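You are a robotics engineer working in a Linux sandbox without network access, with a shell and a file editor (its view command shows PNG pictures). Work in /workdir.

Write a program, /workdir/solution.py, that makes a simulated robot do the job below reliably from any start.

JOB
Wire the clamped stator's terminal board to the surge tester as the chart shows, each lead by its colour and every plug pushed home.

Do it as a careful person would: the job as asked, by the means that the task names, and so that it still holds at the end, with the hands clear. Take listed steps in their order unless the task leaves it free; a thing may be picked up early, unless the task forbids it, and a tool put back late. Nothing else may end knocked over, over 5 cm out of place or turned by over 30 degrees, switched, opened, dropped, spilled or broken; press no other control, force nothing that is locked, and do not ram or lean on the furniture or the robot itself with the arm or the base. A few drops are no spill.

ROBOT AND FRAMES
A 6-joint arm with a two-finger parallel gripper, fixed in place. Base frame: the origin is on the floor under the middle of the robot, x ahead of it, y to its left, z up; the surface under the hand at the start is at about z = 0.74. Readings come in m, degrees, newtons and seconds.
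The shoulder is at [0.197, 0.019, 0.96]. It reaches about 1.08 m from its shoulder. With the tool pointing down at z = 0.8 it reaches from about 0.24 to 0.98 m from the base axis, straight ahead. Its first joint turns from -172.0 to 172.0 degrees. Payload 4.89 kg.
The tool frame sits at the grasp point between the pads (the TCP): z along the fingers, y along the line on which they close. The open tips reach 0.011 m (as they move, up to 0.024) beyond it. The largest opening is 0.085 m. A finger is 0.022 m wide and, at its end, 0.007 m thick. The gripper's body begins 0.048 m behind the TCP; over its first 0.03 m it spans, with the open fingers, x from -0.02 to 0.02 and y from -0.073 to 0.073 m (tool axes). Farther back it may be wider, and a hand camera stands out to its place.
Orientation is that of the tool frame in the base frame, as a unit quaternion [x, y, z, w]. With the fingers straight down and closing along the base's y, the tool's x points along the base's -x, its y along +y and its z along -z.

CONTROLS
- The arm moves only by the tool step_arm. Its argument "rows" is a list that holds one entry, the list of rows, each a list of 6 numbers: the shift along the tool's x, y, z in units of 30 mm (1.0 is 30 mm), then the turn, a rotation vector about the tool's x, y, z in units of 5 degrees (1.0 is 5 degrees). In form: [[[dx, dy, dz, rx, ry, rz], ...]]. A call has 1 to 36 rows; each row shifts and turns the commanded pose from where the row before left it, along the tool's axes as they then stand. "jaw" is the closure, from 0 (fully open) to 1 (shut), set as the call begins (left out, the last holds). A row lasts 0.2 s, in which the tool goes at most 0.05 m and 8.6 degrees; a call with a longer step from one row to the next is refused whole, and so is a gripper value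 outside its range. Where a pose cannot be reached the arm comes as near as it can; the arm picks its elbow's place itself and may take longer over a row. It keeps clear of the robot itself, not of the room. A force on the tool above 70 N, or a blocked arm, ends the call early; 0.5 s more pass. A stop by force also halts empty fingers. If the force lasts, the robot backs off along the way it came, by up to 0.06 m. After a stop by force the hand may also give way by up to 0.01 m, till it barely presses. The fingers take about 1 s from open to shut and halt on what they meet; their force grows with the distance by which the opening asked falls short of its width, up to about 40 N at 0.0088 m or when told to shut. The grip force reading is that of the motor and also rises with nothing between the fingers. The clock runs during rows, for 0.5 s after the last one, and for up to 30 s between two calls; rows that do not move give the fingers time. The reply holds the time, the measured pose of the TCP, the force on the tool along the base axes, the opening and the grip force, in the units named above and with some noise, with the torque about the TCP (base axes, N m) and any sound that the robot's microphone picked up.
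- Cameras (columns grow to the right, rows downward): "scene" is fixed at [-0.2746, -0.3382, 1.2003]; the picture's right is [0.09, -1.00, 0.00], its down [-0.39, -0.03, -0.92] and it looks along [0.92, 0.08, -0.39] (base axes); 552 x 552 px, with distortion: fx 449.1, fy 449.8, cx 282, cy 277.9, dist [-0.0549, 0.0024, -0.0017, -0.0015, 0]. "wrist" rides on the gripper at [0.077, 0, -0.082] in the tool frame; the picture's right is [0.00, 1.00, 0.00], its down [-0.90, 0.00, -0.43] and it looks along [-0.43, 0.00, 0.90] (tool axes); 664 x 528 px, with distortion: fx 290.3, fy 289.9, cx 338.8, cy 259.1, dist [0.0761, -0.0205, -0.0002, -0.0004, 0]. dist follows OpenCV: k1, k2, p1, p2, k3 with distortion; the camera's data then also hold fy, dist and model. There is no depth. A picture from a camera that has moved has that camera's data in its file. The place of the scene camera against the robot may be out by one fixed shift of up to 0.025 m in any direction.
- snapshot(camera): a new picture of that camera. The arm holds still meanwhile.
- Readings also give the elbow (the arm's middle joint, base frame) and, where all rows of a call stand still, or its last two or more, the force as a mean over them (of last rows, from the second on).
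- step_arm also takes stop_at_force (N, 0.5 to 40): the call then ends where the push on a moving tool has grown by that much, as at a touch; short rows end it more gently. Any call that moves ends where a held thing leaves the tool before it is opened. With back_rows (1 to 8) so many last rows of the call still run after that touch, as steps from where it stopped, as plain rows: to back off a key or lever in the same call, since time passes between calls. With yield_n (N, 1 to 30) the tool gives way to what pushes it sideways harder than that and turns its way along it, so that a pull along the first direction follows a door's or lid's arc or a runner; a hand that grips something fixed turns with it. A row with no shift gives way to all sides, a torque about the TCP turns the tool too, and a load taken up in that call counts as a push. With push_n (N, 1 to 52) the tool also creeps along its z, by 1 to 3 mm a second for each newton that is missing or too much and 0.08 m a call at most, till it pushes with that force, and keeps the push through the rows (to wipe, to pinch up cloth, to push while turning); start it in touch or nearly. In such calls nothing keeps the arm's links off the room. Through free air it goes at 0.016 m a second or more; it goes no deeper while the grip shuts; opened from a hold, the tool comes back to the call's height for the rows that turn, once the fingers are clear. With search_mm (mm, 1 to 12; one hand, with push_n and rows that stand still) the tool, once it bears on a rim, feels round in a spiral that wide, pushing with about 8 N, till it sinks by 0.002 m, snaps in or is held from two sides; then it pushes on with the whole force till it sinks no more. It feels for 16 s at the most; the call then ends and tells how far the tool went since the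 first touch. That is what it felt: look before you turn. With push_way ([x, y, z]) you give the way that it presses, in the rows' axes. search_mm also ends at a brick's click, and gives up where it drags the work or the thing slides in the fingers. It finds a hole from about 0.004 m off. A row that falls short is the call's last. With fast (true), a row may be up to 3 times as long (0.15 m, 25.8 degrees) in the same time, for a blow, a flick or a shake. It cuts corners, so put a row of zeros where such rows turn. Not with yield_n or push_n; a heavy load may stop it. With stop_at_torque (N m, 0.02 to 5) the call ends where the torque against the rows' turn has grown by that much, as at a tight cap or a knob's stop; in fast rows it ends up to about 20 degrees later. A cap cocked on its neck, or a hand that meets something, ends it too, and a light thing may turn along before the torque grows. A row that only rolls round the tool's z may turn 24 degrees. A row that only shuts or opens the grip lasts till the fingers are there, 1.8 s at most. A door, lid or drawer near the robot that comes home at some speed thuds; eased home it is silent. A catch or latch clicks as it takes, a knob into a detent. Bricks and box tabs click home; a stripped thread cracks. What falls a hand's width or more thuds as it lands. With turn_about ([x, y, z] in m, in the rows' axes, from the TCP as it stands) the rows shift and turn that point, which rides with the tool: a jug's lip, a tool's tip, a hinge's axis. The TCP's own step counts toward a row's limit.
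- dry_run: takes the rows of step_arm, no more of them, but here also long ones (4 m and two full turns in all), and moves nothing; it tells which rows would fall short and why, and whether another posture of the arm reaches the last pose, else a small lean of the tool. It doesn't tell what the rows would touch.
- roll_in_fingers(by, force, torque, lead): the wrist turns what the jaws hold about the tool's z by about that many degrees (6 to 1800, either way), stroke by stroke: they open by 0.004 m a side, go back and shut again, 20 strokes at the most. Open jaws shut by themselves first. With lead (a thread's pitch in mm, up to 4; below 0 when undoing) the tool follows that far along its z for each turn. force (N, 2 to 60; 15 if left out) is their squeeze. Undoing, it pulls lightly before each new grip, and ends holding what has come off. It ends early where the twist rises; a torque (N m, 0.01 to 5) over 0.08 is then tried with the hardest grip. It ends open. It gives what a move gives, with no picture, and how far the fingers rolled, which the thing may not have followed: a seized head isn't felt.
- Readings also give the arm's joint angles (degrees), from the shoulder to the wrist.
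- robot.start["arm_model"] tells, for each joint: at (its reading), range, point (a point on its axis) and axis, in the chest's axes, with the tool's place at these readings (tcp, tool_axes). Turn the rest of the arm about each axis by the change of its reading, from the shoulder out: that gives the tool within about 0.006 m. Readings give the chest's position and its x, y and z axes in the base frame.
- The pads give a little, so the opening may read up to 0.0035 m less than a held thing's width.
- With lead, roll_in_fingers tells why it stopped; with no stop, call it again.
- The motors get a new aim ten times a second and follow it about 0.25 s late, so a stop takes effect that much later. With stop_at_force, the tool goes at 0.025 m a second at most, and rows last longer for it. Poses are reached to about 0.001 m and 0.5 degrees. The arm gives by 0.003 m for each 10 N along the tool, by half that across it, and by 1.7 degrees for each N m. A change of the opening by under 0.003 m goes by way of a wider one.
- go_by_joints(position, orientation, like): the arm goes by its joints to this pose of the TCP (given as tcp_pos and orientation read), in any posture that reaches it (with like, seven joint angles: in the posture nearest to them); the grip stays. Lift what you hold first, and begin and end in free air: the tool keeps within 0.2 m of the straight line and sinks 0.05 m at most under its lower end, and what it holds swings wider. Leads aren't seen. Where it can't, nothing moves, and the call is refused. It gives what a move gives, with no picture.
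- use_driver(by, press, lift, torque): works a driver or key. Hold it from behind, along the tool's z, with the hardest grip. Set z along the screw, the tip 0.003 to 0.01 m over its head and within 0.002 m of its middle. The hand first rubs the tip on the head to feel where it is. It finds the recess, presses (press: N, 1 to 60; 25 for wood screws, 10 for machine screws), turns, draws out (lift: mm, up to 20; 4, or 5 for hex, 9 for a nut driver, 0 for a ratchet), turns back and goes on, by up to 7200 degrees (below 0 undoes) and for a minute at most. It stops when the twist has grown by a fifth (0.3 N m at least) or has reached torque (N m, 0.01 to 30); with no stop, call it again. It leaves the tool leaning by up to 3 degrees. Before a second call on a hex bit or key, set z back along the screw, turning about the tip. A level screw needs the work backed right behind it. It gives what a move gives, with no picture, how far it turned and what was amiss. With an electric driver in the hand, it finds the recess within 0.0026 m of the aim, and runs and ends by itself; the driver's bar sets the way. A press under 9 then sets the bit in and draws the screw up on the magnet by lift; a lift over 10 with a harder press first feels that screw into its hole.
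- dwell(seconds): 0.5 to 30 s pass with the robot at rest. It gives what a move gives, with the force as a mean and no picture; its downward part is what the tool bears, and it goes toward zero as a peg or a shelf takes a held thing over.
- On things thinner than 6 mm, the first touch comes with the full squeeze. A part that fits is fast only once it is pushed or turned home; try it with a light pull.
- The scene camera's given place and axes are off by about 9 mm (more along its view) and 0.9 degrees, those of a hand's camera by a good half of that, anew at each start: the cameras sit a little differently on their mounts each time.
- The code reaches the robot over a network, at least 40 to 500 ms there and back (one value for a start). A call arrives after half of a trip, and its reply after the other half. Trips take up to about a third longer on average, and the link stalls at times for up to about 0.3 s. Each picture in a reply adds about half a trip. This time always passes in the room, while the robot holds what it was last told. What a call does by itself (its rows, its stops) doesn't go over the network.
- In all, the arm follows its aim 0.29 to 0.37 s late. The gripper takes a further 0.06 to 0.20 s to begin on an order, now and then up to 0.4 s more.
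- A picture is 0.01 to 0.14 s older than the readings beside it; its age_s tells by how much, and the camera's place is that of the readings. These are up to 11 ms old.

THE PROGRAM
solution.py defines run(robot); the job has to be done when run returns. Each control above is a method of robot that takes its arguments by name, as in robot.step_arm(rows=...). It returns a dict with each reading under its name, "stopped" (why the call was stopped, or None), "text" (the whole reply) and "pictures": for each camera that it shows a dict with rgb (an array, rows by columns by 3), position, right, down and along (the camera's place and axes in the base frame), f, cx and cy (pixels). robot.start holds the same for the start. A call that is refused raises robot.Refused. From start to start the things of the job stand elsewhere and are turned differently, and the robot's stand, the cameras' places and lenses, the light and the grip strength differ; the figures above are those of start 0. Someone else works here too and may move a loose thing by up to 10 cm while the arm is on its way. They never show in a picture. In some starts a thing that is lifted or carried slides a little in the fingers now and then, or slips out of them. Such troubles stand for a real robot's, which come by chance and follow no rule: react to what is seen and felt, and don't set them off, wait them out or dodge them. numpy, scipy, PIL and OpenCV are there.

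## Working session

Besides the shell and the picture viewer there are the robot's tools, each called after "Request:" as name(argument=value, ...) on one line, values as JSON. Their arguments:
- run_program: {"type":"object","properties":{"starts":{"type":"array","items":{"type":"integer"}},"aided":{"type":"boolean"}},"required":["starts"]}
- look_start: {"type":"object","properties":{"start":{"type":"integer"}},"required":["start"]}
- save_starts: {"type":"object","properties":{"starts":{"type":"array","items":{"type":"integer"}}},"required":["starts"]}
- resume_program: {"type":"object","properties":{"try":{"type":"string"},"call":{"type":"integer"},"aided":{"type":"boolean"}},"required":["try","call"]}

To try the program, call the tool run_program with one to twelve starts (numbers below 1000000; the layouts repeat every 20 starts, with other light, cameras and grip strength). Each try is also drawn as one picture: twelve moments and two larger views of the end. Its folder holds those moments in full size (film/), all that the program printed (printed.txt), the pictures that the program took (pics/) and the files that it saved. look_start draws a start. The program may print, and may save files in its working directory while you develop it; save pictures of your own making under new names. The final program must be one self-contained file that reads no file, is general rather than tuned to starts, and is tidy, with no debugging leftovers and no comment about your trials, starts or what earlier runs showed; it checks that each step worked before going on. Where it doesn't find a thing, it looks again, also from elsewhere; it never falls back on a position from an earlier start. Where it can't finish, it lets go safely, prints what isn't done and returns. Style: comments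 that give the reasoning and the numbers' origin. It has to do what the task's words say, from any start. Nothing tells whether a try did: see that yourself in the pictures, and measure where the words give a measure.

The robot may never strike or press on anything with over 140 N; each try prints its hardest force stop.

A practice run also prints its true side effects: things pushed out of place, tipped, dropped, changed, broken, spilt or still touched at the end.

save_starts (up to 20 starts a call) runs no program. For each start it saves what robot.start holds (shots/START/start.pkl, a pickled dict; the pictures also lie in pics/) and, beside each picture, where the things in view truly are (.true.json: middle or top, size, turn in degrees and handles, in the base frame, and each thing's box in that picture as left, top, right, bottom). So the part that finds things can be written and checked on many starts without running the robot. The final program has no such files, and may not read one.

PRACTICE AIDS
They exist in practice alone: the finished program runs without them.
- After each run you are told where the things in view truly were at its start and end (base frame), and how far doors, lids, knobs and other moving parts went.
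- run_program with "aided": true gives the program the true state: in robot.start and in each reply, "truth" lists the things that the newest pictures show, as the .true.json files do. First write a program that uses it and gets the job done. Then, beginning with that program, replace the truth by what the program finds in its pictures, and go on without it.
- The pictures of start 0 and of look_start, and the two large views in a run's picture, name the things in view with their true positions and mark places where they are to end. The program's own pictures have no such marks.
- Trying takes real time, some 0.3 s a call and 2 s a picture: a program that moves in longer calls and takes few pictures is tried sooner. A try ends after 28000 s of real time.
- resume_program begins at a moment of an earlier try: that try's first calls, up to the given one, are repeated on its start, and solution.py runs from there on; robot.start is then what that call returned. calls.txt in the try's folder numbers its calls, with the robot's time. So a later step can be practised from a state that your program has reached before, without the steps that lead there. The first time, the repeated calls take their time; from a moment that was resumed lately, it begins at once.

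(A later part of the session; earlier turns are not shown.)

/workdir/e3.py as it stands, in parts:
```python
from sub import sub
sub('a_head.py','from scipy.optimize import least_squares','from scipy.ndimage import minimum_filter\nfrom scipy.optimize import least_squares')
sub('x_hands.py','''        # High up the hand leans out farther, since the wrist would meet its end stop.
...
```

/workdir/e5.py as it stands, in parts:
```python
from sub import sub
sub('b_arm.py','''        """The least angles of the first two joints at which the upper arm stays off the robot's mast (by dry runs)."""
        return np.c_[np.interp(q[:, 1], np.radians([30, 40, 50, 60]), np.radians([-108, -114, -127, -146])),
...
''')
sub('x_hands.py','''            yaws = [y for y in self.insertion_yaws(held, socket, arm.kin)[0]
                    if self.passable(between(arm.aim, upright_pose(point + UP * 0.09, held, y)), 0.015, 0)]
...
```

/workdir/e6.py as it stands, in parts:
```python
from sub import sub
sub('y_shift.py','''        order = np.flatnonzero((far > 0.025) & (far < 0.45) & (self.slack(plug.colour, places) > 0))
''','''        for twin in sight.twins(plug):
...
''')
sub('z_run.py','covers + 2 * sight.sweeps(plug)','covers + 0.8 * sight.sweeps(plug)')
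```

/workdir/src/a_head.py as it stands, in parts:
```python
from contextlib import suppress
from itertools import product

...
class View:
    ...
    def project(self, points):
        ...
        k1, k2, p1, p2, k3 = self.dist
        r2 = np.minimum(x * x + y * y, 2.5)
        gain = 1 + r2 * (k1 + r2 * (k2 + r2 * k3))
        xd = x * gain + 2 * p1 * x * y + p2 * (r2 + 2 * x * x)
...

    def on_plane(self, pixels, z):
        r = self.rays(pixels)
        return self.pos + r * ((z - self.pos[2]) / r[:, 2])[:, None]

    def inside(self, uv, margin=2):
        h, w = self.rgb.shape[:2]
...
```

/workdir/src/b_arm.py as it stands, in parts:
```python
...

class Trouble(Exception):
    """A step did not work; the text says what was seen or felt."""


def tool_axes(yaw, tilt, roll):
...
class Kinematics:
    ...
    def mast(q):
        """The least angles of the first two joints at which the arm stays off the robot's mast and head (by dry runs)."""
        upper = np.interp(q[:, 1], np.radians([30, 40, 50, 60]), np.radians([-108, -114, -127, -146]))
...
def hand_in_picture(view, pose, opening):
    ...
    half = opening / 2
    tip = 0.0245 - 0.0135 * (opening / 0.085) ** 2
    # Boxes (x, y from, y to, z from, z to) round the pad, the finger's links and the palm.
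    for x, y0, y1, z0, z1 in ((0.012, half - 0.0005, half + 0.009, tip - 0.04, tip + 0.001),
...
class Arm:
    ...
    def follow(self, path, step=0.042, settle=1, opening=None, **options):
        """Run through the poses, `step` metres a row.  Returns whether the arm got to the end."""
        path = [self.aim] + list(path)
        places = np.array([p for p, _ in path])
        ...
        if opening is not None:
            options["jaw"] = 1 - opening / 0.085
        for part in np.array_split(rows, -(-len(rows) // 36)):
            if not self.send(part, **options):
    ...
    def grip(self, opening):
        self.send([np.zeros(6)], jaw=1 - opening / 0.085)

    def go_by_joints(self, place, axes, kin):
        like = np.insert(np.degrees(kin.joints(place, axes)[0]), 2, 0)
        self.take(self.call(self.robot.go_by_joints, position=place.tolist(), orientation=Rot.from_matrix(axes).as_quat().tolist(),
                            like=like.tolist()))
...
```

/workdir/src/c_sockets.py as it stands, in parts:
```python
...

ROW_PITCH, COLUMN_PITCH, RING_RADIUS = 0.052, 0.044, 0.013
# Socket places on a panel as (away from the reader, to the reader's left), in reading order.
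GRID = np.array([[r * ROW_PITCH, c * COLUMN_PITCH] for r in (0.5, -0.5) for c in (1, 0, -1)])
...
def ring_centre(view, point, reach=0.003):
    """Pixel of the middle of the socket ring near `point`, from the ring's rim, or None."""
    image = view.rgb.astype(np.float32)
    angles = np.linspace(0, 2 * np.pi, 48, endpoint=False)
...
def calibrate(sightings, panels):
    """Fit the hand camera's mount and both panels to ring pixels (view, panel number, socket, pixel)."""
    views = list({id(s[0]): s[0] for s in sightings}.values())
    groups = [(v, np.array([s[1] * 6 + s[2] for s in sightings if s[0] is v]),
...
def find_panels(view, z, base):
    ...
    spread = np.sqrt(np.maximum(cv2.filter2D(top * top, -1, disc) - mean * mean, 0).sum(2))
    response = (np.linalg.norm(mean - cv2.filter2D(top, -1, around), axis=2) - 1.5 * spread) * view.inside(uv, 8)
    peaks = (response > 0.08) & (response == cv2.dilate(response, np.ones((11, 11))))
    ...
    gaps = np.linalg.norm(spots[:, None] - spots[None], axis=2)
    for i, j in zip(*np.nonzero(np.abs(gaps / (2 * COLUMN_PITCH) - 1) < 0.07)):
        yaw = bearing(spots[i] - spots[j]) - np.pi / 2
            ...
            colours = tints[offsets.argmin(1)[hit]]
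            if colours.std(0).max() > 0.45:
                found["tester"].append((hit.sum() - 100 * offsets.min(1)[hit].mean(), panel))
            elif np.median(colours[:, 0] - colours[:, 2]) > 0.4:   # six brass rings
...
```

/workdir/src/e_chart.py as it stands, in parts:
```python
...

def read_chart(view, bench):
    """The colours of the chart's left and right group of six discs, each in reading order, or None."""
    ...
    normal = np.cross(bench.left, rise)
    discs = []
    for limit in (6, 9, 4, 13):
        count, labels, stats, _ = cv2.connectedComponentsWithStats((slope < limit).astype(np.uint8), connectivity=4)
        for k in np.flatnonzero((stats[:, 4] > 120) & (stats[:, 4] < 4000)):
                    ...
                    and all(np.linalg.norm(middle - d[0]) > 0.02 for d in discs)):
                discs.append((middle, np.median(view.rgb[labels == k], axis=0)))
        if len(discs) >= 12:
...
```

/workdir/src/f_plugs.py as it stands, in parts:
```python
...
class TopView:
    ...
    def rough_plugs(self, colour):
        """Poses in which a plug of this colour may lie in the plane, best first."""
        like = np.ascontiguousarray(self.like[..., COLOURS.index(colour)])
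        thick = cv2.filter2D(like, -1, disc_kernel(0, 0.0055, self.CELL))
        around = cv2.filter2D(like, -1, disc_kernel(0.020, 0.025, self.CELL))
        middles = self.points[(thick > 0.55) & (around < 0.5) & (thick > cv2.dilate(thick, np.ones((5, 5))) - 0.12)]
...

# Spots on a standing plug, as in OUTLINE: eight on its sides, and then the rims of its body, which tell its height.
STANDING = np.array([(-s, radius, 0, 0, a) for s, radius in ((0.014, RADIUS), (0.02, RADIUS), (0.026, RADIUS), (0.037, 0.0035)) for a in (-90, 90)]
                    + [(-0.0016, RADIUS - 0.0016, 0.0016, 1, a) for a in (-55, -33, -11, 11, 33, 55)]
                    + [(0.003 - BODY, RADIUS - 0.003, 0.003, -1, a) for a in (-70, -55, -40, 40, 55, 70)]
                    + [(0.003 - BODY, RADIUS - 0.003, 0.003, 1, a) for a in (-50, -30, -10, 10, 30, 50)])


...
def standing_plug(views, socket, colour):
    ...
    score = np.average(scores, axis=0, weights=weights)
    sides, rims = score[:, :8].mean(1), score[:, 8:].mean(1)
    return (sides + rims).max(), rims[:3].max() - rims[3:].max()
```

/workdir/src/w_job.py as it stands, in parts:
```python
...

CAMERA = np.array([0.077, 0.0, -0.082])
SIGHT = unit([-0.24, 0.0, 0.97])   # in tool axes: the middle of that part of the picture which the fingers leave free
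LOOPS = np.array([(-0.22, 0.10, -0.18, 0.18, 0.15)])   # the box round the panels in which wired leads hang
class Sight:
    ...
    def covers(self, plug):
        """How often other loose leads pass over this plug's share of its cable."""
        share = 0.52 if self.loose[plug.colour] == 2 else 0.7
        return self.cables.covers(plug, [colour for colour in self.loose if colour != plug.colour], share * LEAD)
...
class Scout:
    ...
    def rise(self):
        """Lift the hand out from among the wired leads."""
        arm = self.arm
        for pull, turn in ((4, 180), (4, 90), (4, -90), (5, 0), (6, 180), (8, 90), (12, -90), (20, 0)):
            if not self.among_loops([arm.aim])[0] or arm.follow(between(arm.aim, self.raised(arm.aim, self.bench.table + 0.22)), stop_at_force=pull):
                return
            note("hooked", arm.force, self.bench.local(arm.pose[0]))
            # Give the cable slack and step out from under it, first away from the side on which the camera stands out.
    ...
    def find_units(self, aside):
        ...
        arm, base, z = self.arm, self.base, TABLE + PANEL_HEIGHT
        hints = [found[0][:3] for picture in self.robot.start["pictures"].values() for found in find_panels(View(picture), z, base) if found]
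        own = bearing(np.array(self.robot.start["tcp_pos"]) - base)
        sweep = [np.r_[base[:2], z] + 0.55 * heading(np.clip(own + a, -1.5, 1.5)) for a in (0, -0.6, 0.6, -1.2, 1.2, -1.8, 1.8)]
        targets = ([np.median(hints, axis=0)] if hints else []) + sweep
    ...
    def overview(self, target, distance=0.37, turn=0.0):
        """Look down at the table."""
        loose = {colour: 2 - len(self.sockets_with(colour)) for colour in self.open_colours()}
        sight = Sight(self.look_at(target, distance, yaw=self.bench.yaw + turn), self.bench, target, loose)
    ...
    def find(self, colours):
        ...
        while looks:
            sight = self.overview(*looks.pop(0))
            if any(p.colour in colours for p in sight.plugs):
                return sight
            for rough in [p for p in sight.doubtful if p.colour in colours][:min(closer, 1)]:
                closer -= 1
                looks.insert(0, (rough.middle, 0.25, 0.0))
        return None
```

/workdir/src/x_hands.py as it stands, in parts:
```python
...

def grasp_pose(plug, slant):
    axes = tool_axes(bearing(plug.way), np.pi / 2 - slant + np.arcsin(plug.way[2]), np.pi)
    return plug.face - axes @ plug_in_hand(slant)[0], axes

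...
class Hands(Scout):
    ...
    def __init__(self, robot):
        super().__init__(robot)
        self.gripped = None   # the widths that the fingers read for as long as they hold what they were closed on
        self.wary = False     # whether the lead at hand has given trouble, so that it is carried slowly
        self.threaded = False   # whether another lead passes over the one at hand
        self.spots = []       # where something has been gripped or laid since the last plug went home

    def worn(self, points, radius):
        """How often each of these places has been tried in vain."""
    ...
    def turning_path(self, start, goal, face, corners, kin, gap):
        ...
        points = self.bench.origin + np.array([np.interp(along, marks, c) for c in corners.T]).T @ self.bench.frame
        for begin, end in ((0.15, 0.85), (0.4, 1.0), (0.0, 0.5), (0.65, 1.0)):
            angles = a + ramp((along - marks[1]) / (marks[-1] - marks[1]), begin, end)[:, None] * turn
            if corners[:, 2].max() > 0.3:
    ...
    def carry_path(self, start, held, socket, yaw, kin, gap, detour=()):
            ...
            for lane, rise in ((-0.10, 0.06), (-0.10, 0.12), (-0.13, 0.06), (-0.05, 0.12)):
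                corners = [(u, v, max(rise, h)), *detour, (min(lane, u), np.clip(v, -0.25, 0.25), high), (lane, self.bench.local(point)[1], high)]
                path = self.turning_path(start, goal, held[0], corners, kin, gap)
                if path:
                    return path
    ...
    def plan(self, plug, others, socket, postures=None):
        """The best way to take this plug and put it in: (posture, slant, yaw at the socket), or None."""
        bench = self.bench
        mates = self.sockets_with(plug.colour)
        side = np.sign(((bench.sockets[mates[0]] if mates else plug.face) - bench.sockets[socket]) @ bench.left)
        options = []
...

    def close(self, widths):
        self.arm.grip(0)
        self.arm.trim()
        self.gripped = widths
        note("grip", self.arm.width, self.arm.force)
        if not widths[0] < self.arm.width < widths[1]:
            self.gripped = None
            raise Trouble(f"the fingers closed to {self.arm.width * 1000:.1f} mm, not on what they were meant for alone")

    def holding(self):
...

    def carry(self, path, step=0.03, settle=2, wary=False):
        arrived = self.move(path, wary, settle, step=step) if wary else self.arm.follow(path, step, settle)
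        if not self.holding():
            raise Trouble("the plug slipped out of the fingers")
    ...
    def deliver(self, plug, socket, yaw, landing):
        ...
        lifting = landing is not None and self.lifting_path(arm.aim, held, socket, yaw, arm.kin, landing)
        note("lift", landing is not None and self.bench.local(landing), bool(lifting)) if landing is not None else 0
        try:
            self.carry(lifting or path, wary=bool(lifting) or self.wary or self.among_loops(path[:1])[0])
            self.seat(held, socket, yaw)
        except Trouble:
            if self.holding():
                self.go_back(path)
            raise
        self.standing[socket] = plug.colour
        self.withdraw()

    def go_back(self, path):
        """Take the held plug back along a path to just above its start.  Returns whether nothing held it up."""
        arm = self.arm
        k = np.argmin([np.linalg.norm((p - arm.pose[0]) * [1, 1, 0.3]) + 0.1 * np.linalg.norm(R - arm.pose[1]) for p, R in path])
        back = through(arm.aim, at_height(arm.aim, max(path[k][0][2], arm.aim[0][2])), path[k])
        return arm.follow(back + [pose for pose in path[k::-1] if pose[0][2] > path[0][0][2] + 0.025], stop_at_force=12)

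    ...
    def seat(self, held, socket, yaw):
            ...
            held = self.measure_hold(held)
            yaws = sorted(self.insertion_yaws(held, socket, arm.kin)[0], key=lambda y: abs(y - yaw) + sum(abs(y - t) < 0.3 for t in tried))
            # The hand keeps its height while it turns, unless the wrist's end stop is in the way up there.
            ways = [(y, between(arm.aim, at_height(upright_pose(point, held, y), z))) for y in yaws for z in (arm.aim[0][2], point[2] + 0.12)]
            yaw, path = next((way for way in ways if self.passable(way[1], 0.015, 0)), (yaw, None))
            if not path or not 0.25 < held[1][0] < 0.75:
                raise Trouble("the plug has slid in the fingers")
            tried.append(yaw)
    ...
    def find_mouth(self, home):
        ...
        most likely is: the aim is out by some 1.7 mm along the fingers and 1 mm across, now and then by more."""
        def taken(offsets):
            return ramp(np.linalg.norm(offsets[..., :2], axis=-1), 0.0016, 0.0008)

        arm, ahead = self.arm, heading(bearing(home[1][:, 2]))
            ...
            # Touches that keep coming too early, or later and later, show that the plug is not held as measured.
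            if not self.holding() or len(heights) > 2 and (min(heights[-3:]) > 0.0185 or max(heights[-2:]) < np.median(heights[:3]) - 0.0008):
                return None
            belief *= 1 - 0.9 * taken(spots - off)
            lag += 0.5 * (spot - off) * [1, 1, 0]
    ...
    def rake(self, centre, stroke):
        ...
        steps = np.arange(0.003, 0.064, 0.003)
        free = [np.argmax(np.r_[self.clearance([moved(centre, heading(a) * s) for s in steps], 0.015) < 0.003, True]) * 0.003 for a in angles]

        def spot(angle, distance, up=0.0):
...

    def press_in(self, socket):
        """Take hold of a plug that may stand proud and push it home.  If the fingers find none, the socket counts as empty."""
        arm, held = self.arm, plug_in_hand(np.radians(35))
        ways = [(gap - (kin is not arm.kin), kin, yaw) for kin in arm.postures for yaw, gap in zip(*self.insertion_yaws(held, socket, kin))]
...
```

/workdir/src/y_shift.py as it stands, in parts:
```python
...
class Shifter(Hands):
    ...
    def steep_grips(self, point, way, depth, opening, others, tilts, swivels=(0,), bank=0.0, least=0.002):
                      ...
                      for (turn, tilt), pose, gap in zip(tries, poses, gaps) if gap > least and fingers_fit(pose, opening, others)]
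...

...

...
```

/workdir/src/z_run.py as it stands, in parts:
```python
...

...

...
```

```bash
cd /workdir && python3 - <<'EOF'
from sub import sub
sub('f_plugs.py','''# Spots on a standing plug, as in OUTLINE: eight on its sides, and then the rims of its body, which tell its height.
STANDING = np.array([(-s, radius, 0, 0, a) for s, radius in ((0.014, RADIUS), (0.02, RADIUS), (0.026, RADIUS), (0.037, 0.0035)) for a in (-90, 90)]
                    + [(-0.0016, RADIUS - 0.0016, 0.0016, 1, a) for a in (-55, -33, -11, 11, 33, 55)]
                    + [(0.003 - BODY, RADIUS - 0.003, 0.003, -1, a) for a in (-70, -55, -40, 40, 55, 70)]
                    + [(0.003 - BODY, RADIUS - 0.003, 0.003, 1, a) for a in (-50, -30, -10, 10, 30, 50)])
''','''# Spots on a standing plug, as in OUTLINE: eight on its sides, six on each half of its upper rim and six on its lower rim.
STANDING = np.array([(-s, radius, 0, 0, a) for s, radius in ((0.014, RADIUS), (0.02, RADIUS), (0.026, RADIUS), (0.037, 0.0035)) for a in (-90, 90)]
                    + [(0.003 - BODY, RADIUS - 0.003, 0.003, -1, a) for a in (-70, -55, -40, 40, 55, 70)]
                    + [(0.003 - BODY, RADIUS - 0.003, 0.003, 1, a) for a in (-50, -30, -10, 10, 30, 50)]
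                    + [(-0.0016, RADIUS - 0.0016, 0.0016, 1, a) for a in (-55, -33, -11, 11, 33, 55)])
''')
sub('f_plugs.py','''    sides, rims = score[:, :8].mean(1), score[:, 8:].mean(1)
    return (sides + rims).max(), rims[:3].max() - rims[3:].max()
''','''    # The rims tell the height; whether a plug is there at all is told by its upper part, which no socket ring resembles.
    rims = score[:, 8:].mean(1)
    return score[:, :14].mean(1).max(), rims[:3].max() - rims[3:].max()
''')
sub('x_hands.py','''        self.spots = []       # where something has been gripped or laid since the last plug went home
''','''        self.spots = []       # where something has been gripped or laid since the last plug went home
        self.unsure = None    # the socket at which a plug left the fingers, so that it may or may not stand there
''')
sub('x_hands.py','''            self.seat(held, socket, yaw)
        except Trouble:
            if self.holding():
                self.go_back(path)
            raise
        self.standing[socket] = plug.colour
        self.withdraw()

    def go_back(self, path):
        """Take the held plug back along a path to just above its start.  Returns whether nothing held it up."""
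''','''            self.unsure = socket
            self.seat(held, socket, yaw)
        except Trouble:
            if self.holding():
                self.unsure = None
                self.go_back(path)
            raise
        self.standing[socket], self.unsure = plug.colour, None
        self.withdraw()

    def go_back(self, path, pull=12):
        """Take the held plug back along a path to just above its start.  Returns whether nothing held it up."""
''')
sub('x_hands.py','''path[0][0][2] + 0.025], stop_at_force=12)''','''path[0][0][2] + 0.025], stop_at_force=pull)''')
sub('x_hands.py','''    def press_in(self, socket):
        """Take hold of a plug that may stand proud and push it home.  If the fingers find none, the socket counts as empty."""
''','''    def press_in(self, socket, colour):
        """Feel for a plug in a socket, and push it home if there is one."""
''')
sub('x_hands.py','''        arm.grip(0)
        note("press", socket, arm.width, np.degrees(yaw - self.bench.yaw), kin.sense)
        if arm.width < THICK[0]:
            del self.standing[socket]
        else:
            self.push_home(home, arm.heard("snap"), strokes=5)
        self.withdraw()
''','''        # If a cable holds the hand up by 4 mm, the fingers would close on the plug's boot and tell nothing.
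        if np.linalg.norm(arm.pose[0] - home[0]) < 0.0035:
            arm.grip(0)
        note("press", socket, arm.width, np.degrees(yaw - self.bench.yaw), kin.sense)
        found, empty = THICK[0] < arm.width < THICK[1], arm.width < THIN[1]
        if found:
            self.standing[socket] = colour
            self.push_home(home, arm.heard("snap"), strokes=5)
        elif empty:
            self.standing.pop(socket, None)
        self.withdraw()
        if not (found or empty):
            raise Trouble(f"a cable kept the fingers from the {colour} plug's socket")
''')
sub('y_shift.py','''        if not self.go_back(high):
            self.go_back(low)
''','''        # If the far end is caught, the lead is not drawn taut a second time.
        if not self.go_back(high):
            self.go_back(low, pull=4)
''')
s=open('src/z_run.py').read()
i=s.index('    def check_standing'); j=s.index('    def recover')
s=s[:i]+'''    def check_sockets(self):
        """Look at the sockets from six sides, and feel for every plug that is not as it should be.

        A slow pull on a cable can draw a plug without a sound, so this is done at the end as well as after a pop."""
        bench, self.pops = self.bench, self.arm.heard("pop")
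        views = [self.look_at(panel.mean(0) + 0.02 * UP, 0.27, yaw=bench.yaw + turn, lean=0.8)
                 for panel in np.split(bench.sockets, 2) for turn in (0.6, 0, -0.6)]
        self.doubted = []
        for socket, colour in enumerate(self.wanted):
            # A plug shows by 0.14 or more and an empty socket by about 0.1 at most; one that is home fits flush by -0.02
            # or more, one that rests unlatched mostly by less than -0.1.  Cables may spoil both, so touch counts for more.
            shows, flush = standing_plug(views, bench.sockets[socket], colour)
            note("home?", socket, shows, flush)
            allowance = 0.06 * (socket in self.felt)
            if min(shows - 0.13, flush + 0.04) < -allowance if socket in self.standing else socket == self.unsure and shows > 0.13:
                self.doubted.append(socket)
        again = [socket for socket in self.doubted if self.presses[socket] < 3]
        note("doubted", self.doubted, again)
        self.checked = not again
        for socket in again:
            self.presses[socket] += 1
            self.press_in(socket, self.wanted[socket])
            self.felt.add(socket)
        self.unsure = None

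'''+s[j:]
open('src/z_run.py','w').write(s)
sub('z_run.py','''        self.pressed = [0] * 12                           # how often each socket's plug has been pressed in again
''','''        self.presses = [0] * 12                           # how often the hand has gone to press each socket's plug in again
        self.felt = set()                                 # the sockets at which it got there since it last took a lead
''')
sub('z_run.py','''                if self.pops < self.arm.heard("pop") or not (colours or self.checked):
                    self.check_standing()
                elif colours:
                    self.checked = False
''','''                if self.pops < self.arm.heard("pop") or self.unsure is not None or not (colours or self.checked):
                    self.check_sockets()
                elif colours:
                    self.checked, self.felt = False, set()
''')
sub('z_run.py','''                self.tried[self.wanted[socket]], self.spots, self.pressed[socket] = [], [], 0''','''                self.tried[self.wanted[socket]], self.spots, self.presses[socket] = [], [], 0''')
EOF
sed -n '/def check_sockets/,$p' src/z_run.py
```

```text
    def check_sockets(self):
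        """Look at the sockets from six sides, and feel for every plug that is not as it should be.

        A slow pull on a cable can draw a plug without a sound, so this is done at the end as well as after a pop."""
        bench, self.pops = self.bench, self.arm.heard("pop")
        views = [self.look_at(panel.mean(0) + 0.02 * UP, 0.27, yaw=bench.yaw + turn, lean=0.8)
                 for panel in np.split(bench.sockets, 2) for turn in (0.6, 0, -0.6)]
        self.doubted = []
        for socket, colour in enumerate(self.wanted):
            # A plug shows by 0.14 or more and an empty socket by about 0.1 at most; one that is home fits flush by -0.02
            # or more, one that rests unlatched mostly by less than -0.1.  Cables may spoil both, so touch counts for more.
            shows, flush = standing_plug(views, bench.sockets[socket], colour)
            note("home?", socket, shows, flush)
            allowance = 0.06 * (socket in self.felt)
            if min(shows - 0.13, flush + 0.04) < -allowance if socket in self.standing else socket == self.unsure and shows > 0.13:
                self.doubted.append(socket)
        again = [socket for socket in self.doubted if self.presses[socket] < 3]
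        note("doubted", self.doubted, again)
        self.checked = not again
        for socket in again:
            self.presses[socket] += 1
            self.press_in(socket, self.wanted[socket])
            self.felt.add(socket)
        self.unsure = None

    def recover(self):
        """After trouble: put down what the hand holds and take the hand away."""
        try:
            if self.holding():
                self.set_down()
            self.let_go()
            self.rise()
        except Trouble as trouble:
            print(trouble)

    def wire(self):
        for _ in range(self.STEPS):
            colours, before = [c for c in self.open_colours() if len(self.tried[c]) < self.PATIENCE], set(self.standing)
            try:
                if self.pops < self.arm.heard("pop") or self.unsure is not None or not (colours or self.checked):
                    self.check_sockets()
                elif colours:
                    self.checked, self.felt = False, set()
                    self.work_on(*self.choose(colours))
                else:
                    break
            except Trouble as trouble:
                print(f"Trying again: {trouble}")
                note("trouble", trouble)
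                self.recover()
            for socket in set(self.standing) - before:
                self.tried[self.wanted[socket]], self.spots, self.presses[socket] = [], [], 0

    def do(self):
        self.wanted = self.study()
        # The side far from the shoulder is cleared first, since a lead from the cramped side may have to be laid out there.
        self.side = np.sign(self.bench.local(self.base)[1]) * -1
        for side in (-self.side, self.side):
            self.overview(self.bench.at(0.05, 0.33 * side))
        self.wire()
        # The hand ends open and well above the leads.
        self.travel(self.viewpoint(self.bench.at(-0.04, 0, PANEL_HEIGHT), 0.35, self.bench.yaw), opening=0.085)


def run(robot):
    job = Job(robot)
    try:
        job.do()
    except Trouble as trouble:
        print(trouble)
    if not job.wanted:
        print("Not done: no lead is wired")
    for socket, colour in enumerate(job.wanted):
        place = f"socket {socket % 6 + 1} of the {'tester' if socket >= 6 else 'terminal board'}"
        if socket not in job.standing:
            print(f"Not done: {place} lacks its {colour} plug")
        elif socket in job.doubted:
            print(f"Not done: the {colour} plug in {place} does not look home")
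```

```bash
cd /workdir && python3 - <<'EOF'
from sub import sub
s=open('src/z_run.py').read()
i=s.index('    def check_sockets'); j=s.index('    def recover')
s=s[:i]+'''    def check_sockets(self):
        """Look at the sockets from six sides, and feel for every plug that is not as it should be.

        A slow pull on a cable can draw a plug without a sound, so this is done at the end as well as after a pop."""
        bench, unsure = self.bench, self.unsure
        self.pops, self.unsure = self.arm.heard("pop"), None
        views = [self.look_at(panel.mean(0) + 0.02 * UP, 0.27, yaw=bench.yaw + turn, lean=0.8)
                 for panel in np.split(bench.sockets, 2) for turn in (0.6, 0, -0.6)]
        self.doubted = []
        for socket, colour in enumerate(self.wanted):
            # A plug shows by 0.14 or more, an empty socket mostly by less than 0.11.  One that is home fits flush by -0.02
            # or more, one that rests unlatched mostly by less than -0.1.  Cables can spoil both, so touch counts for more.
            shows, flush = standing_plug(views, bench.sockets[socket], colour)
            note("home?", socket, shows, flush)
            looks_home = min(shows - 0.13, flush + 0.04) > -0.06 * (socket in self.felt)
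            if socket in self.standing and not looks_home or socket == unsure and shows > 0.13:
                self.doubted.append(socket)
        again = [socket for socket in self.doubted if self.presses[socket] < 3]
        note("doubted", self.doubted, again)
        self.checked = not again
        for socket in again:
            while self.presses[socket] < 3:
                self.presses[socket] += 1
                if self.press_in(socket, self.wanted[socket]):
                    self.felt.add(socket)
                    self.tried[self.wanted[socket]] = []
                    break

'''+s[j:]
open('src/z_run.py','w').write(s)
sub('x_hands.py','''        """Feel for a plug in a socket, and push it home if there is one."""
''','''        """Feel for a plug in a socket and push it home if there is one.  Returns whether the fingers could tell."""
''')
sub('x_hands.py','''        if not (found or empty):
            raise Trouble(f"a cable kept the fingers from the {colour} plug's socket")
''','''        return found or empty
''')
EOF
./build.sh; python3 t51.py | head -8; python3 -m pyflakes solution.py 2>&1 | head
```

```text
other home n 572 flush [-0.02 -0.01  0.01  0.01  0.01  0.02] pres [0.17 0.22 0.26 0.26 0.28 0.3 ]
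other proud [-0.11 -0.17 -0.18 -0.28 -0.36 -0.38 -0.4  -0.49] pres [0.25 0.37 0.37 0.4  0.51 0.61]
other empty pres [0.22 0.19 0.18 0.17 0.17 0.15 0.13 0.1  0.07 0.07]
white home n 50 flush [-0.    0.02  0.03  0.04  0.04  0.04] pres [0.18 0.19 0.2  0.21 0.21 0.21]
white proud [ 0.05  0.04  0.04  0.03  0.03  0.02  0.01 -0.02 -0.05 -0.06 -0.15 -0.15 -0.25] pres [0.14 0.14 0.15 0.25 0.26 0.27]
white empty pres [0.08 0.06 0.05 0.04 0.03 0.03 0.03 0.03 0.03 0.  ]
unknown, low:
[110.  81.   0.  nan   0.   0.]
python3.13: No module named pyflakes
```

```bash
cd /workdir && grep -h "trouble" runs/0{18,19,20,21,23}*/notes.txt | sed -E 's/^\[[^]]*\] //; s/[0-9.]+ mm/N mm/; s/(red|yellow|blue|green|white|black)/C/' | cut -c1-100 | sort | uniq -c | sort -rn; grep -l Traceback runs/*/printed.txt; awk '{ if (length($0)>140) print FILENAME": "FNR": "length($0) }' src/*.py; cat sub.py
```

```text
     19 trouble the fingers closed to N mm, not on what they were meant for alone
     15 trouble the plug has slid in the fingers
     11 trouble no loose C plug was seen
     10 trouble the plug slipped out of the fingers
      5 trouble the C plug lies where the hand cannot get at it
      4 trouble the plug gave way in the fingers instead of going in
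      2 trouble the plug did not go into its socket
      2 trouble the hand was stopped on its way: stopped in row 1: the force on the tool changed by as much 
      2 inject trouble the fingers did not get down beside the plug
      1 trouble the plug is not where it was seen
      1 trouble the hand was stopped on its way: stopped in row 20: the force on the tool changed by as much
      1 trouble the hand was stopped on its way: stopped in row 18: the force on the tool changed by as much
      1 trouble the hand was stopped on its way: stopped in row 17: the force on the tool changed by as much
      1 trouble the hand was stopped on its way: stopped in row 15: the force on the tool changed by as much
      1 trouble the hand was stopped on its way: stopped in row 12: the force on the tool changed by as much
      1 trouble the hand was stopped on its way: out of reach
      1 trouble the fingers did not get down beside the plug
runs/006_start17/printed.txt
runs/006_start9/printed.txt
runs/009_start0/printed.txt
runs/019_start58/printed.txt
src/f_plugs.py: 263: 147
src/w_job.py: 127: 149
src/w_job.py: 200: 141
src/x_hands.py: 114: 146
src/x_hands.py: 330: 142
src/x_hands.py: 386: 142
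src/x_hands.py: 425: 142
src/y_shift.py: 35: 142
src/y_shift.py: 49: 141
src/y_shift.py: 77: 152
src/y_shift.py: 85: 149
src/y_shift.py: 91: 143
src/y_shift.py: 100: 207
src/y_shift.py: 165: 145
src/y_shift.py: 188: 147
src/z_run.py: 40: 152
src/z_run.py: 62: 141
def sub(f,a,b):
    f='src/'+f; t=open(f).read(); assert t.count(a)==1,(f,t.count(a),a); open(f,'w').write(t.replace(a,b))
```

```bash
cd /workdir && tail -5 runs/019_start58/printed.txt; python3 - <<'EOF'
from sub import sub
import re
# ---- head
sub('a_head.py','''from contextlib import suppress
''','''"""Wire the stator's terminal board to the surge tester as the chart shows.

1. The hand camera finds both socket panels, whose rings also calibrate its mount.  The chart gives each socket's colour.
2. A loose plug is found by its colour and outline.  The fingers take it leaning along it, so that rolling the hand over
   sets it upright.  Its pin is dabbed into the socket's mouth, and it is pushed until it snaps and sits flat.
3. A plug that the leaning hand cannot get at is first moved by its body, its pin or its cable.  A lead whose far end is
   out of sight is pulled out again and laid out anew.
4. At the end, and whenever a plug is heard to pop, all sockets are looked at and doubtful plugs are pressed in again.

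Units are metres, radians and newtons.  A pose is (place, axes as columns) in the base frame.  The sizes of things were
measured with the hand camera and by touch; where things are is found anew each time.  Costs and scores only rank choices.
"""
from contextlib import suppress
''')
sub('a_head.py','''        r2 = np.minimum(x * x + y * y, 2.5)
''','''        r2 = np.minimum(x * x + y * y, 2.5)   # the picture's corners are at about 2; far beyond them the lens model folds back
''')
# ---- arm
sub('b_arm.py','''class Trouble(Exception):
    """A step did not work; the text says what was seen or felt."""

''','''WIDE = 0.085   # the gripper's largest opening


class Trouble(Exception):
    """A step did not work; the text says what was seen or felt."""


SETBACKS = (Trouble, ValueError, IndexError, cv2.error)   # the others come from a fit to a picture that shows nothing usable

''')
sub('b_arm.py','''stays off the robot's mast and head (by dry runs)."""''','''stays off the robot's mast and head, as dry_run gives them."""''')
sub('b_arm.py','''    tip = 0.0245 - 0.0135 * (opening / 0.085) ** 2
''','''    tip = 0.0245 - 0.0135 * (opening / WIDE) ** 2   # the tips reach 11 mm beyond the TCP when open and 24 mm when shut
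''')
sub('b_arm.py','''        """Run through the poses, `step` metres a row.  Returns whether the arm got to the end."""
''','''        """Run through the poses, `step` metres a row, then rest for `settle` rows.  Returns whether the arm got to the end.

        A row may go 0.05 m and 8.6 degrees at most; it is given in units of 30 mm and 5 degrees, 36 rows to a call."""
''')
sub('b_arm.py','''1 - opening / 0.085
''','''1 - opening / WIDE
''')
sub('b_arm.py','''jaw=1 - opening / 0.085)''','''jaw=1 - opening / WIDE)''')
sub('b_arm.py','''    def go_by_joints(self, place, axes, kin):
''','''    def go_by_joints(self, place, axes, kin):
        """The readings list seven joints, of which the third is fixed at zero."""
''')
s=open('src/w_job.py').read(); print(s.count('0.085')); open('src/w_job.py','w').write(s.replace('0.085','WIDE'))
sub('z_run.py','opening=0.085','opening=WIDE')
# ---- sockets
sub('c_sockets.py','''ROW_PITCH, COLUMN_PITCH, RING_RADIUS = 0.052, 0.044, 0.013
''','''ROW_PITCH, COLUMN_PITCH, RING_RADIUS = 0.052, 0.044, 0.013   # by triangulation; both panels have the same grid
''')
sub('c_sockets.py','''    """Pixel of the middle of the socket ring near `point`, from the ring's rim, or None."""
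''','''    """Pixel of the middle of the socket ring within `reach` of `point`, or None.

    The rim is the steepest change along each of 48 spokes; three in four must fit one circle to within 0.5 mm."""
''')
sub('c_sockets.py','''    """Fit the hand camera's mount and both panels to ring pixels (view, panel number, socket, pixel)."""
''','''    """Fit the hand camera's mount and both panels to sightings (view, panel, socket, pixel); also gives the miss in pixels."""
''')
sub('c_sockets.py','''    response = (np.linalg''','''    # A socket is an even disc that differs from the panel round it.
    response = (np.linalg''')
sub('c_sockets.py','''    for i, j in zip(*np.nonzero(np.abs(gaps''','''    # Every two discs that could be the ends of a row are tried as such.
    for i, j in zip(*np.nonzero(np.abs(gaps''')
sub('c_sockets.py','''            if colours.std(0).max() > 0.45:
''','''            if colours.std(0).max() > 0.45:   # rings in the leads' colours
''')
# ---- chart
sub('e_chart.py','''    discs = []
    for limit''','''    discs = []
    # The discs are even, round patches some 40 mm across.  How even depends on the picture's grain, so several limits are tried.
    for limit''')
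EOF
python3 - <<'EOF'
import sys; sys.path.insert(0,'/workdir')
import os; os.chdir('/workdir')
from dev import *
# disc size on the chart
run='runs/023_start110'; M,b=runsurvey(run); P=runpics(run)
src=open('src/e_chart.py').read(); i=src.index('def read_chart'); exec(src[i:].replace("                discs.append(","                print(across); discs.append("))
for p in P[3:7]:
    print(read_chart(getview(p,M),b))
EOF
```

```text
    J.close(THICK); tr()
    ~~~~~~~^^^^^^^
  File "solution.py", line 1288, in close
    raise Trouble(f"the fingers closed to {self.arm.width * 1000:.1f} mm, not on what they were meant for alone")
<run_path>.Trouble: the fingers closed to 0.1 mm, not on what they were meant for alone
3
None
[0.0356 0.0367]
[0.0375 0.0385]
[0.0351 0.0364]
[0.0355 0.0361]
[0.0367 0.0368]
[0.0355 0.036 ]
[0.034 0.035]
[0.0338 0.0343]
[0.0349 0.0354]
[0.0384 0.0389]
[0.0365 0.0366]
[0.0376 0.038 ]
[['green', 'black', 'white', 'red', 'yellow', 'blue'], ['red', 'yellow', 'blue', 'black', 'white', 'green']]
None
None
```

```bash
cd /workdir && python3 - <<'EOF'
from sub import sub
sub('e_chart.py','some 40 mm across','some 36 mm across')
# ---- plugs
sub('f_plugs.py','''        """Poses in which a plug of this colour may lie in the plane, best first."""
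''','''        """Poses in which a plug of this colour may lie in the plane, best first.

        A plug is a bar of its colour with free sides, a tail at one end and a brass pin at the other."""
''')
sub('f_plugs.py','''STANDING = np.array([(-s, radius, 0, 0, a) for s, radius in ((0.014, RADIUS), (0.02, RADIUS), (0.026, RADIUS), (0.037, 0.0035)) for a in (-90, 90)]
''','''STANDING = np.array([(-s, RADIUS if s < BODY else 0.0035, 0, 0, a) for s in (0.014, 0.02, 0.026, 0.037) for a in (-90, 90)]
''')
# ---- scout
sub('w_job.py','''CAMERA = np.array([0.077, 0.0, -0.082])
''','''CAMERA = np.array([0.077, 0.0, -0.082])   # the hand camera's given place in the tool frame
''')
sub('w_job.py','''        """How often other loose leads pass over this plug's share of its cable."""
''','''        """How often other loose leads pass over this plug's share of its cable: its half, or all that is not in the air."""
''')
sub('w_job.py','''        """Lift the hand out from among the wired leads."""
        arm = self.arm
''','''        """Lift the hand out from among the wired leads; only when all gentle ways have failed does it pull harder."""
        arm = self.arm
''')
sub('w_job.py','''            if not self.among_loops([arm.aim])[0] or arm.follow(between(arm.aim, self.raised(arm.aim, self.bench.table + 0.22)), stop_at_force=pull):
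                return
''','''            if (not self.among_loops([arm.aim])[0]
                    or arm.follow(between(arm.aim, self.raised(arm.aim, self.bench.table + 0.22)), stop_at_force=pull)):
                return
''')
sub('w_job.py','''        hints = [found[0][:3] for picture in self.robot.start["pictures"].values() for found in find_panels(View(picture), z, base) if found]
''','''        hints = [found[0][:3] for picture in self.robot.start["pictures"].values()
                 for found in find_panels(View(picture), z, base) if found]
''')
sub('w_job.py','''        sweep = [np.r_''','''        # If the first pictures mislead or show nothing, the hand sweeps round the middle of the arm's reach.
        sweep = [np.r_''')
sub('w_job.py','''            except Trouble as trouble:
                print(f"Looking again: {trouble}")
''','''            except SETBACKS as trouble:
                print(f"Looking again: {trouble}")
''')
sub('w_job.py','''        """Look down at the table."""
''','''        """Look down at the table.  From 0.37 m a plug is still 12 pixels wide, and a picture takes in one side of the bench."""
''')
sub('w_job.py','''            sight = self.overview(*looks.pop(0))
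            if any''','''            try:
                sight = self.overview(*looks.pop(0))
            except Trouble as trouble:
                print(f"Looking from elsewhere: {trouble}")
                continue
            if any''')
# ---- hands
sub('x_hands.py','''        self.gripped = None   # the widths that the fingers read for as long as they hold what they were closed on
        self.wary = False     # whether the lead at hand has given trouble, so that it is carried slowly
        self.threaded = False   # whether another lead passes over the one at hand
        self.spots = []       # where something has been gripped or laid since the last plug went home
        self.unsure = None    # the socket''','''        self.gripped = None     # the widths that the fingers read for as long as they hold what they were closed on
        self.wary = False       # whether the lead at hand has given trouble, so that it is carried slowly
        self.threaded = False   # whether another lead passes over the one at hand
        self.spots = []         # where something has been gripped or laid since the last plug went home
        self.unsure = None      # the socket''')
sub('x_hands.py','''def grasp_pose(plug, slant):
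''','''def grasp_pose(plug, slant):
    """The pose in which the fingers, leaning along a lying plug with the camera on top, hold it at this slant."""
''')
sub('x_hands.py','''                corners = [(u, v, max(rise, h)), *detour, (min(lane, u), np.clip(v, -0.25, 0.25), high), (lane, self.bench.local(point)[1], high)]
''','''                corners = [(u, v, max(rise, h)), *detour,
                           (min(lane, u), np.clip(v, -0.25, 0.25), high), (lane, self.bench.local(point)[1], high)]
''')
sub('x_hands.py','''        for begin, end in ((0.15, 0.85), (0.4, 1.0), (0.0, 0.5), (0.65, 1.0)):
''','''        # The turn is made over that share of the way on which the arm has room for it.
        for begin, end in ((0.15, 0.85), (0.4, 1.0), (0.0, 0.5), (0.65, 1.0)):
''')
sub('x_hands.py','''        """The best way to take this plug and put it in: (posture, slant, yaw at the socket), or None."""
''','''        """The best way to take this plug and put it in: (posture, slant, yaw at the socket), or None.

        Under 30 degrees of slant the wrist would meet the table; over 45 it would meet it at the socket."""
''')
sub('x_hands.py','''    def close(self, widths):
''','''    def close(self, widths):
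        """Shut the fingers, and check by their opening that they hold the right thing and nothing with it."""
''')
sub('x_hands.py','''    def carry(self, path, step=0.03, settle=2, wary=False):
''','''    def carry(self, path, step=0.03, settle=2, wary=False):
        """Take the held plug along a path, and check that it is still there."""
''')
sub('x_hands.py','''        note("lift", landing is not None and self.bench.local(landing), bool(lifting)) if landing is not None else 0
''','''        note("lift", landing is not None and self.bench.local(landing), bool(lifting))
''')
sub('x_hands.py','''            yaws = sorted(self.insertion_yaws(held, socket, arm.kin)[0], key=lambda y: abs(y - yaw) + sum(abs(y - t) < 0.3 for t in tried))
''','''            # Each attempt comes from another side, so that the cables lie differently.
            yaws = sorted(self.insertion_yaws(held, socket, arm.kin)[0], key=lambda y: abs(y - yaw) + sum(abs(y - t) < 0.3 for t in tried))
''')
sub('x_hands.py','''            ways = [(y, between(arm.aim, at_height(upright_pose(point, held, y), z))) for y in yaws for z in (arm.aim[0][2], point[2] + 0.12)]
''','''            ways = [(y, between(arm.aim, at_height(upright_pose(point, held, y), z)))
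                    for y in yaws for z in (arm.aim[0][2], point[2] + 0.12)]
''')
sub('x_hands.py','''            if not path or not 0.25 < held[1][0] < 0.75:
''','''            if not path or not 0.25 < held[1][0] < 0.75:   # a slant of 15 to 49 degrees
''')
sub('x_hands.py','''            if not self.holding() or len(heights) > 2 and (min(heights[-3:]) > 0.0185 or max(heights[-2:]) < np.median(heights[:3]) - 0.0008):
                return None
''','''            astray = len(heights) > 2 and (min(heights[-3:]) > 0.0185 or max(heights[-2:]) < np.median(heights[:3]) - 0.0008)
            if astray or not self.holding():
                return None
''')
sub('x_hands.py','''        free = [np.argmax(np.r_[self.clearance([moved(centre, heading(a) * s) for s in steps], 0.015) < 0.003, True]) * 0.003 for a in angles]
''','''        free = [0.003 * np.argmax(np.r_[self.clearance([moved(centre, heading(a) * s) for s in steps], 0.015) < 0.003, True])
                for a in angles]
''')
sub('x_hands.py','''        def taken(offsets):
''','''        def taken(offsets):
            """The chance that the mouth takes a pin which comes down this far off its middle."""
''')
# ---- shifter
sub('y_shift.py','''            grips += [(abs(tilt - 0.2) + 2 * abs(np.sin(turn)) + 0.4 * (kin is not self.arm.kin) + 100 * max(0.008 - gap, 0), kin, turn, tilt)
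''','''            change = 0.4 * (kin is not self.arm.kin)
            grips += [(abs(tilt - 0.2) + 2 * abs(np.sin(turn)) + change + 100 * max(0.008 - gap, 0), kin, turn, tilt)
''')
sub('y_shift.py','''        u, v, turn = (m.ravel() for m in np.meshgrid(np.arange(-0.12, 0.15, 0.03), np.arange(-0.48, 0.49, 0.03), np.arange(-1.2, 1.21, 0.3)))
''','''        grid = np.meshgrid(np.arange(-0.12, 0.15, 0.03), np.arange(-0.48, 0.49, 0.03), np.arange(-1.2, 1.21, 0.3))
        u, v, turn = (m.ravel() for m in grid)
''')
sub('y_shift.py','''            if self.passable(path, 0.03, 0.002, kin) and (height == 0.18 or self.clearance(between(a, b), 0.03, kin, self.with_arches()).min() > -0.05):
                return path
''','''            if self.passable(path, 0.03, 0.002, kin) and (
                    height == 0.18 or self.clearance(between(a, b), 0.03, kin, self.with_arches()).min() > -0.05):
                return path
''')
sub('y_shift.py','''        grips = [(cost + extra + 0.8 * bool(turn) + 0.8 * bool(bank) + self.worn(plug.at(along), 0.01), along, opening, kin, turn, tilt, depth, bank)
''','''        grips = [(cost + extra + 0.8 * bool(turn) + 0.8 * bool(bank) + self.worn(plug.at(along), 0.01),
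                  along, opening, kin, turn, tilt, depth, bank)
''')
sub('y_shift.py','''        groups = [([kin], [g for g in grips if g[1] < 0 and g[3] is kin and not g[4] and g[0] < grips[0][0] + 1]) for kin in self.arm.postures]
''','''        groups = [([kin], [g for g in grips if g[1] < 0 and g[3] is kin and not g[4] and g[0] < grips[0][0] + 1])
                  for kin in self.arm.postures]
''')
sub('y_shift.py','''            cost = grips[0][0] + 0.02 * i + self.worn(point, 0.015) + 3 * lengths + 0.3 * np.abs(angles) + 0.5 * np.abs(twists) + 3 * (1 - handy)
''','''            cost = (grips[0][0] + 0.02 * i + self.worn(point, 0.015)
                    + 3 * lengths + 0.3 * np.abs(angles) + 0.5 * np.abs(twists) + 3 * (1 - handy))
''')
sub('y_shift.py','''        like = top.read(top.like[..., COLOURS.index(colour)], point + offsets[:, None, None] * side + np.linspace(-0.008, 0.008, 9)[:, None] * way)
''','''        strips = point + offsets[:, None, None] * side + np.linspace(-0.008, 0.008, 9)[:, None] * way
        like = top.read(top.like[..., COLOURS.index(colour)], strips)
''')
# ---- job
sub('z_run.py','''        options = [(rank + burden - min(burdens), way, (plug, sight, self.socket_for(plug))) for plug, burden in zip(plugs, burdens)
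                   for way, rank in (''','''        # Each failure of a way adds 1 to its rank.  A plug with a cable close along it is better moved first.
        options = [(rank + burden - min(burdens), way, (plug, sight, self.socket_for(plug))) for plug, burden in zip(plugs, burdens)
                   for way, rank in (''')
sub('z_run.py','''((self.connect, 3.6 * (sight.cables.flanks(plug) > 0.5)), (self.move_plug, 1.5), (self.draw_cable, 2.6))]
''','''((self.connect, 3.6 * (sight.cables.flanks(plug) > 0.5)),
                                     (self.move_plug, 1.5), (self.draw_cable, 2.6))]
''')
sub('z_run.py','''    def wire(self):
''','''    def wire(self):
        """Take step after step until every plug stands and has been checked, or nothing is left to try."""
''')
sub('z_run.py','''            except Trouble as trouble:
                print(f"Trying again: {trouble}")
''','''            except SETBACKS as trouble:
                print(f"Trying again: {trouble}")
''')
sub('z_run.py','''        for side in (-self.side, self.side):
            self.overview(self.bench.at(0.05, 0.33 * side))
''','''        for side in (-self.side, self.side):
            with suppress(*SETBACKS):
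                self.overview(self.bench.at(0.05, 0.33 * side))
''')
EOF
cat > final.sh <<'EOF'
#!/bin/bash
# final.sh: the program as handed in
cd /workdir
cat src/[a-z]_*.py | grep -v -E '^\s*note\(' > solution.py
python3 - <<'PY'
import re
t=open('solution.py').read()
t=re.sub(r'([^\n])\n\n(# -----)',r'\1\n\n\n\2',t)
t=re.sub(r'(# -----[^\n]*\n)\n+(class |def )',r'\1\n\2',t)
open('solution.py','w').write(t)
PY
python3 -m py_compile solution.py && grep -c "note(" solution.py; wc solution.py
EOF
chmod +x final.sh; ./final.sh; cat > lint.py <<'EOF'
import ast,re,builtins,symtable
t=open('solution.py').read(); tree=ast.parse(t)
names=[n for n in re.findall(r'[A-Za-z_]\w*',re.sub(r'""".*?"""|#[^\n]*','',t,flags=re.S))]
from collections import Counter; c=Counter(names)
for n in ast.walk(tree):
    if isinstance(n,(ast.FunctionDef,ast.ClassDef)) and c[n.name]<2 and n.name not in('run',): print('unused def',n.name)
    if isinstance(n,ast.FunctionDef):
        loads={x.id for x in ast.walk(n) if isinstance(x,ast.Name) and isinstance(x.ctx,ast.Load)}
        stores={x.id for x in ast.walk(n) if isinstance(x,ast.Name) and isinstance(x.ctx,ast.Store)}|{a.arg for a in n.args.args}
        for s in stores-loads-{'_','self'}: print('unused in',n.name,s)
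for n in tree.body:
    if isinstance(n,ast.Assign):
        for x in ast.walk(n.targets[0]):
            if isinstance(x,ast.Name) and c[x.id]<2: print('unused const',x.id)
attrs=Counter(re.findall(r'\.(\w+)',t))
for a in set(re.findall(r'self\.(\w+)',t)):
    if attrs[a]<2 and c[a]<2: print('attr once',a)
g={}; exec(compile(t,'s','exec'),g)
def walk(s):
    for y in s.get_symbols():
        if y.is_global() and y.is_referenced() and y.get_name() not in g and not hasattr(builtins,y.get_name()): print('undefined',y.get_name(),s.get_name())
    for k in s.get_children(): walk(k)
walk(symtable.symtable(t,'s','exec'))
print('long',[(i+1,len(l)) for i,l in enumerate(t.split('\n')) if len(l)>140])
EOF
python3 lint.py
```

```text
0
  2047  15734 119420 solution.py
unused in read_chart count
unused def on_plane
unused in draw_cable socket
unused in haul arm
undefined r top
undefined c top
undefined s top
undefined a top
long []
```

```bash
cd /workdir && python3 - <<'EOF'
from sub import sub
sub('a_head.py','''    def on_plane(self, pixels, z):
        r = self.rays(pixels)
        return self.pos + r * ((z - self.pos[2]) / r[:, 2])[:, None]

''','')
sub('e_chart.py','count, labels, stats, _ =','_, labels, stats, _ =')
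sub('y_shift.py','''        arm, mates = self.arm, self.sockets_with(colour)
        paths =''','''        mates = self.sockets_with(colour)
        paths =''')
sub('y_shift.py','def draw_cable(self, plug, sight, socket):','def draw_cable(self, plug, sight, _socket):')
sub('x_hands.py','''        Under 30 degrees of slant the wrist would meet the table; over 45 it would meet it at the socket."""''','''        Under 30 degrees of slant the hand would meet the table at the grasp; over 45 it would lean on standing plugs."""''')
EOF
./final.sh; python3 lint.py; grep -n "on_plane" *.py | head -3
```

```text
0
  2043  15715 119280 solution.py
unused in draw_cable _socket
undefined r top
undefined c top
undefined s top
undefined a top
long []
t19.py:6:    mid=v.on_plane([[332,200]],b.table)[0]; top=TopView(v,b,RADIUS,mid,0.42); im=cv2.resize(v.rgb,None,fx=4,fy=4,interpolation=cv2.INTER_CUBIC); t=time.time()
t21.py:9:        t=b.local(v.on_plane(v.project(v.tool[0]+v.tool[1]@(CAMERA+SIGHT*0.3)),b.table+0.04))[0]
```

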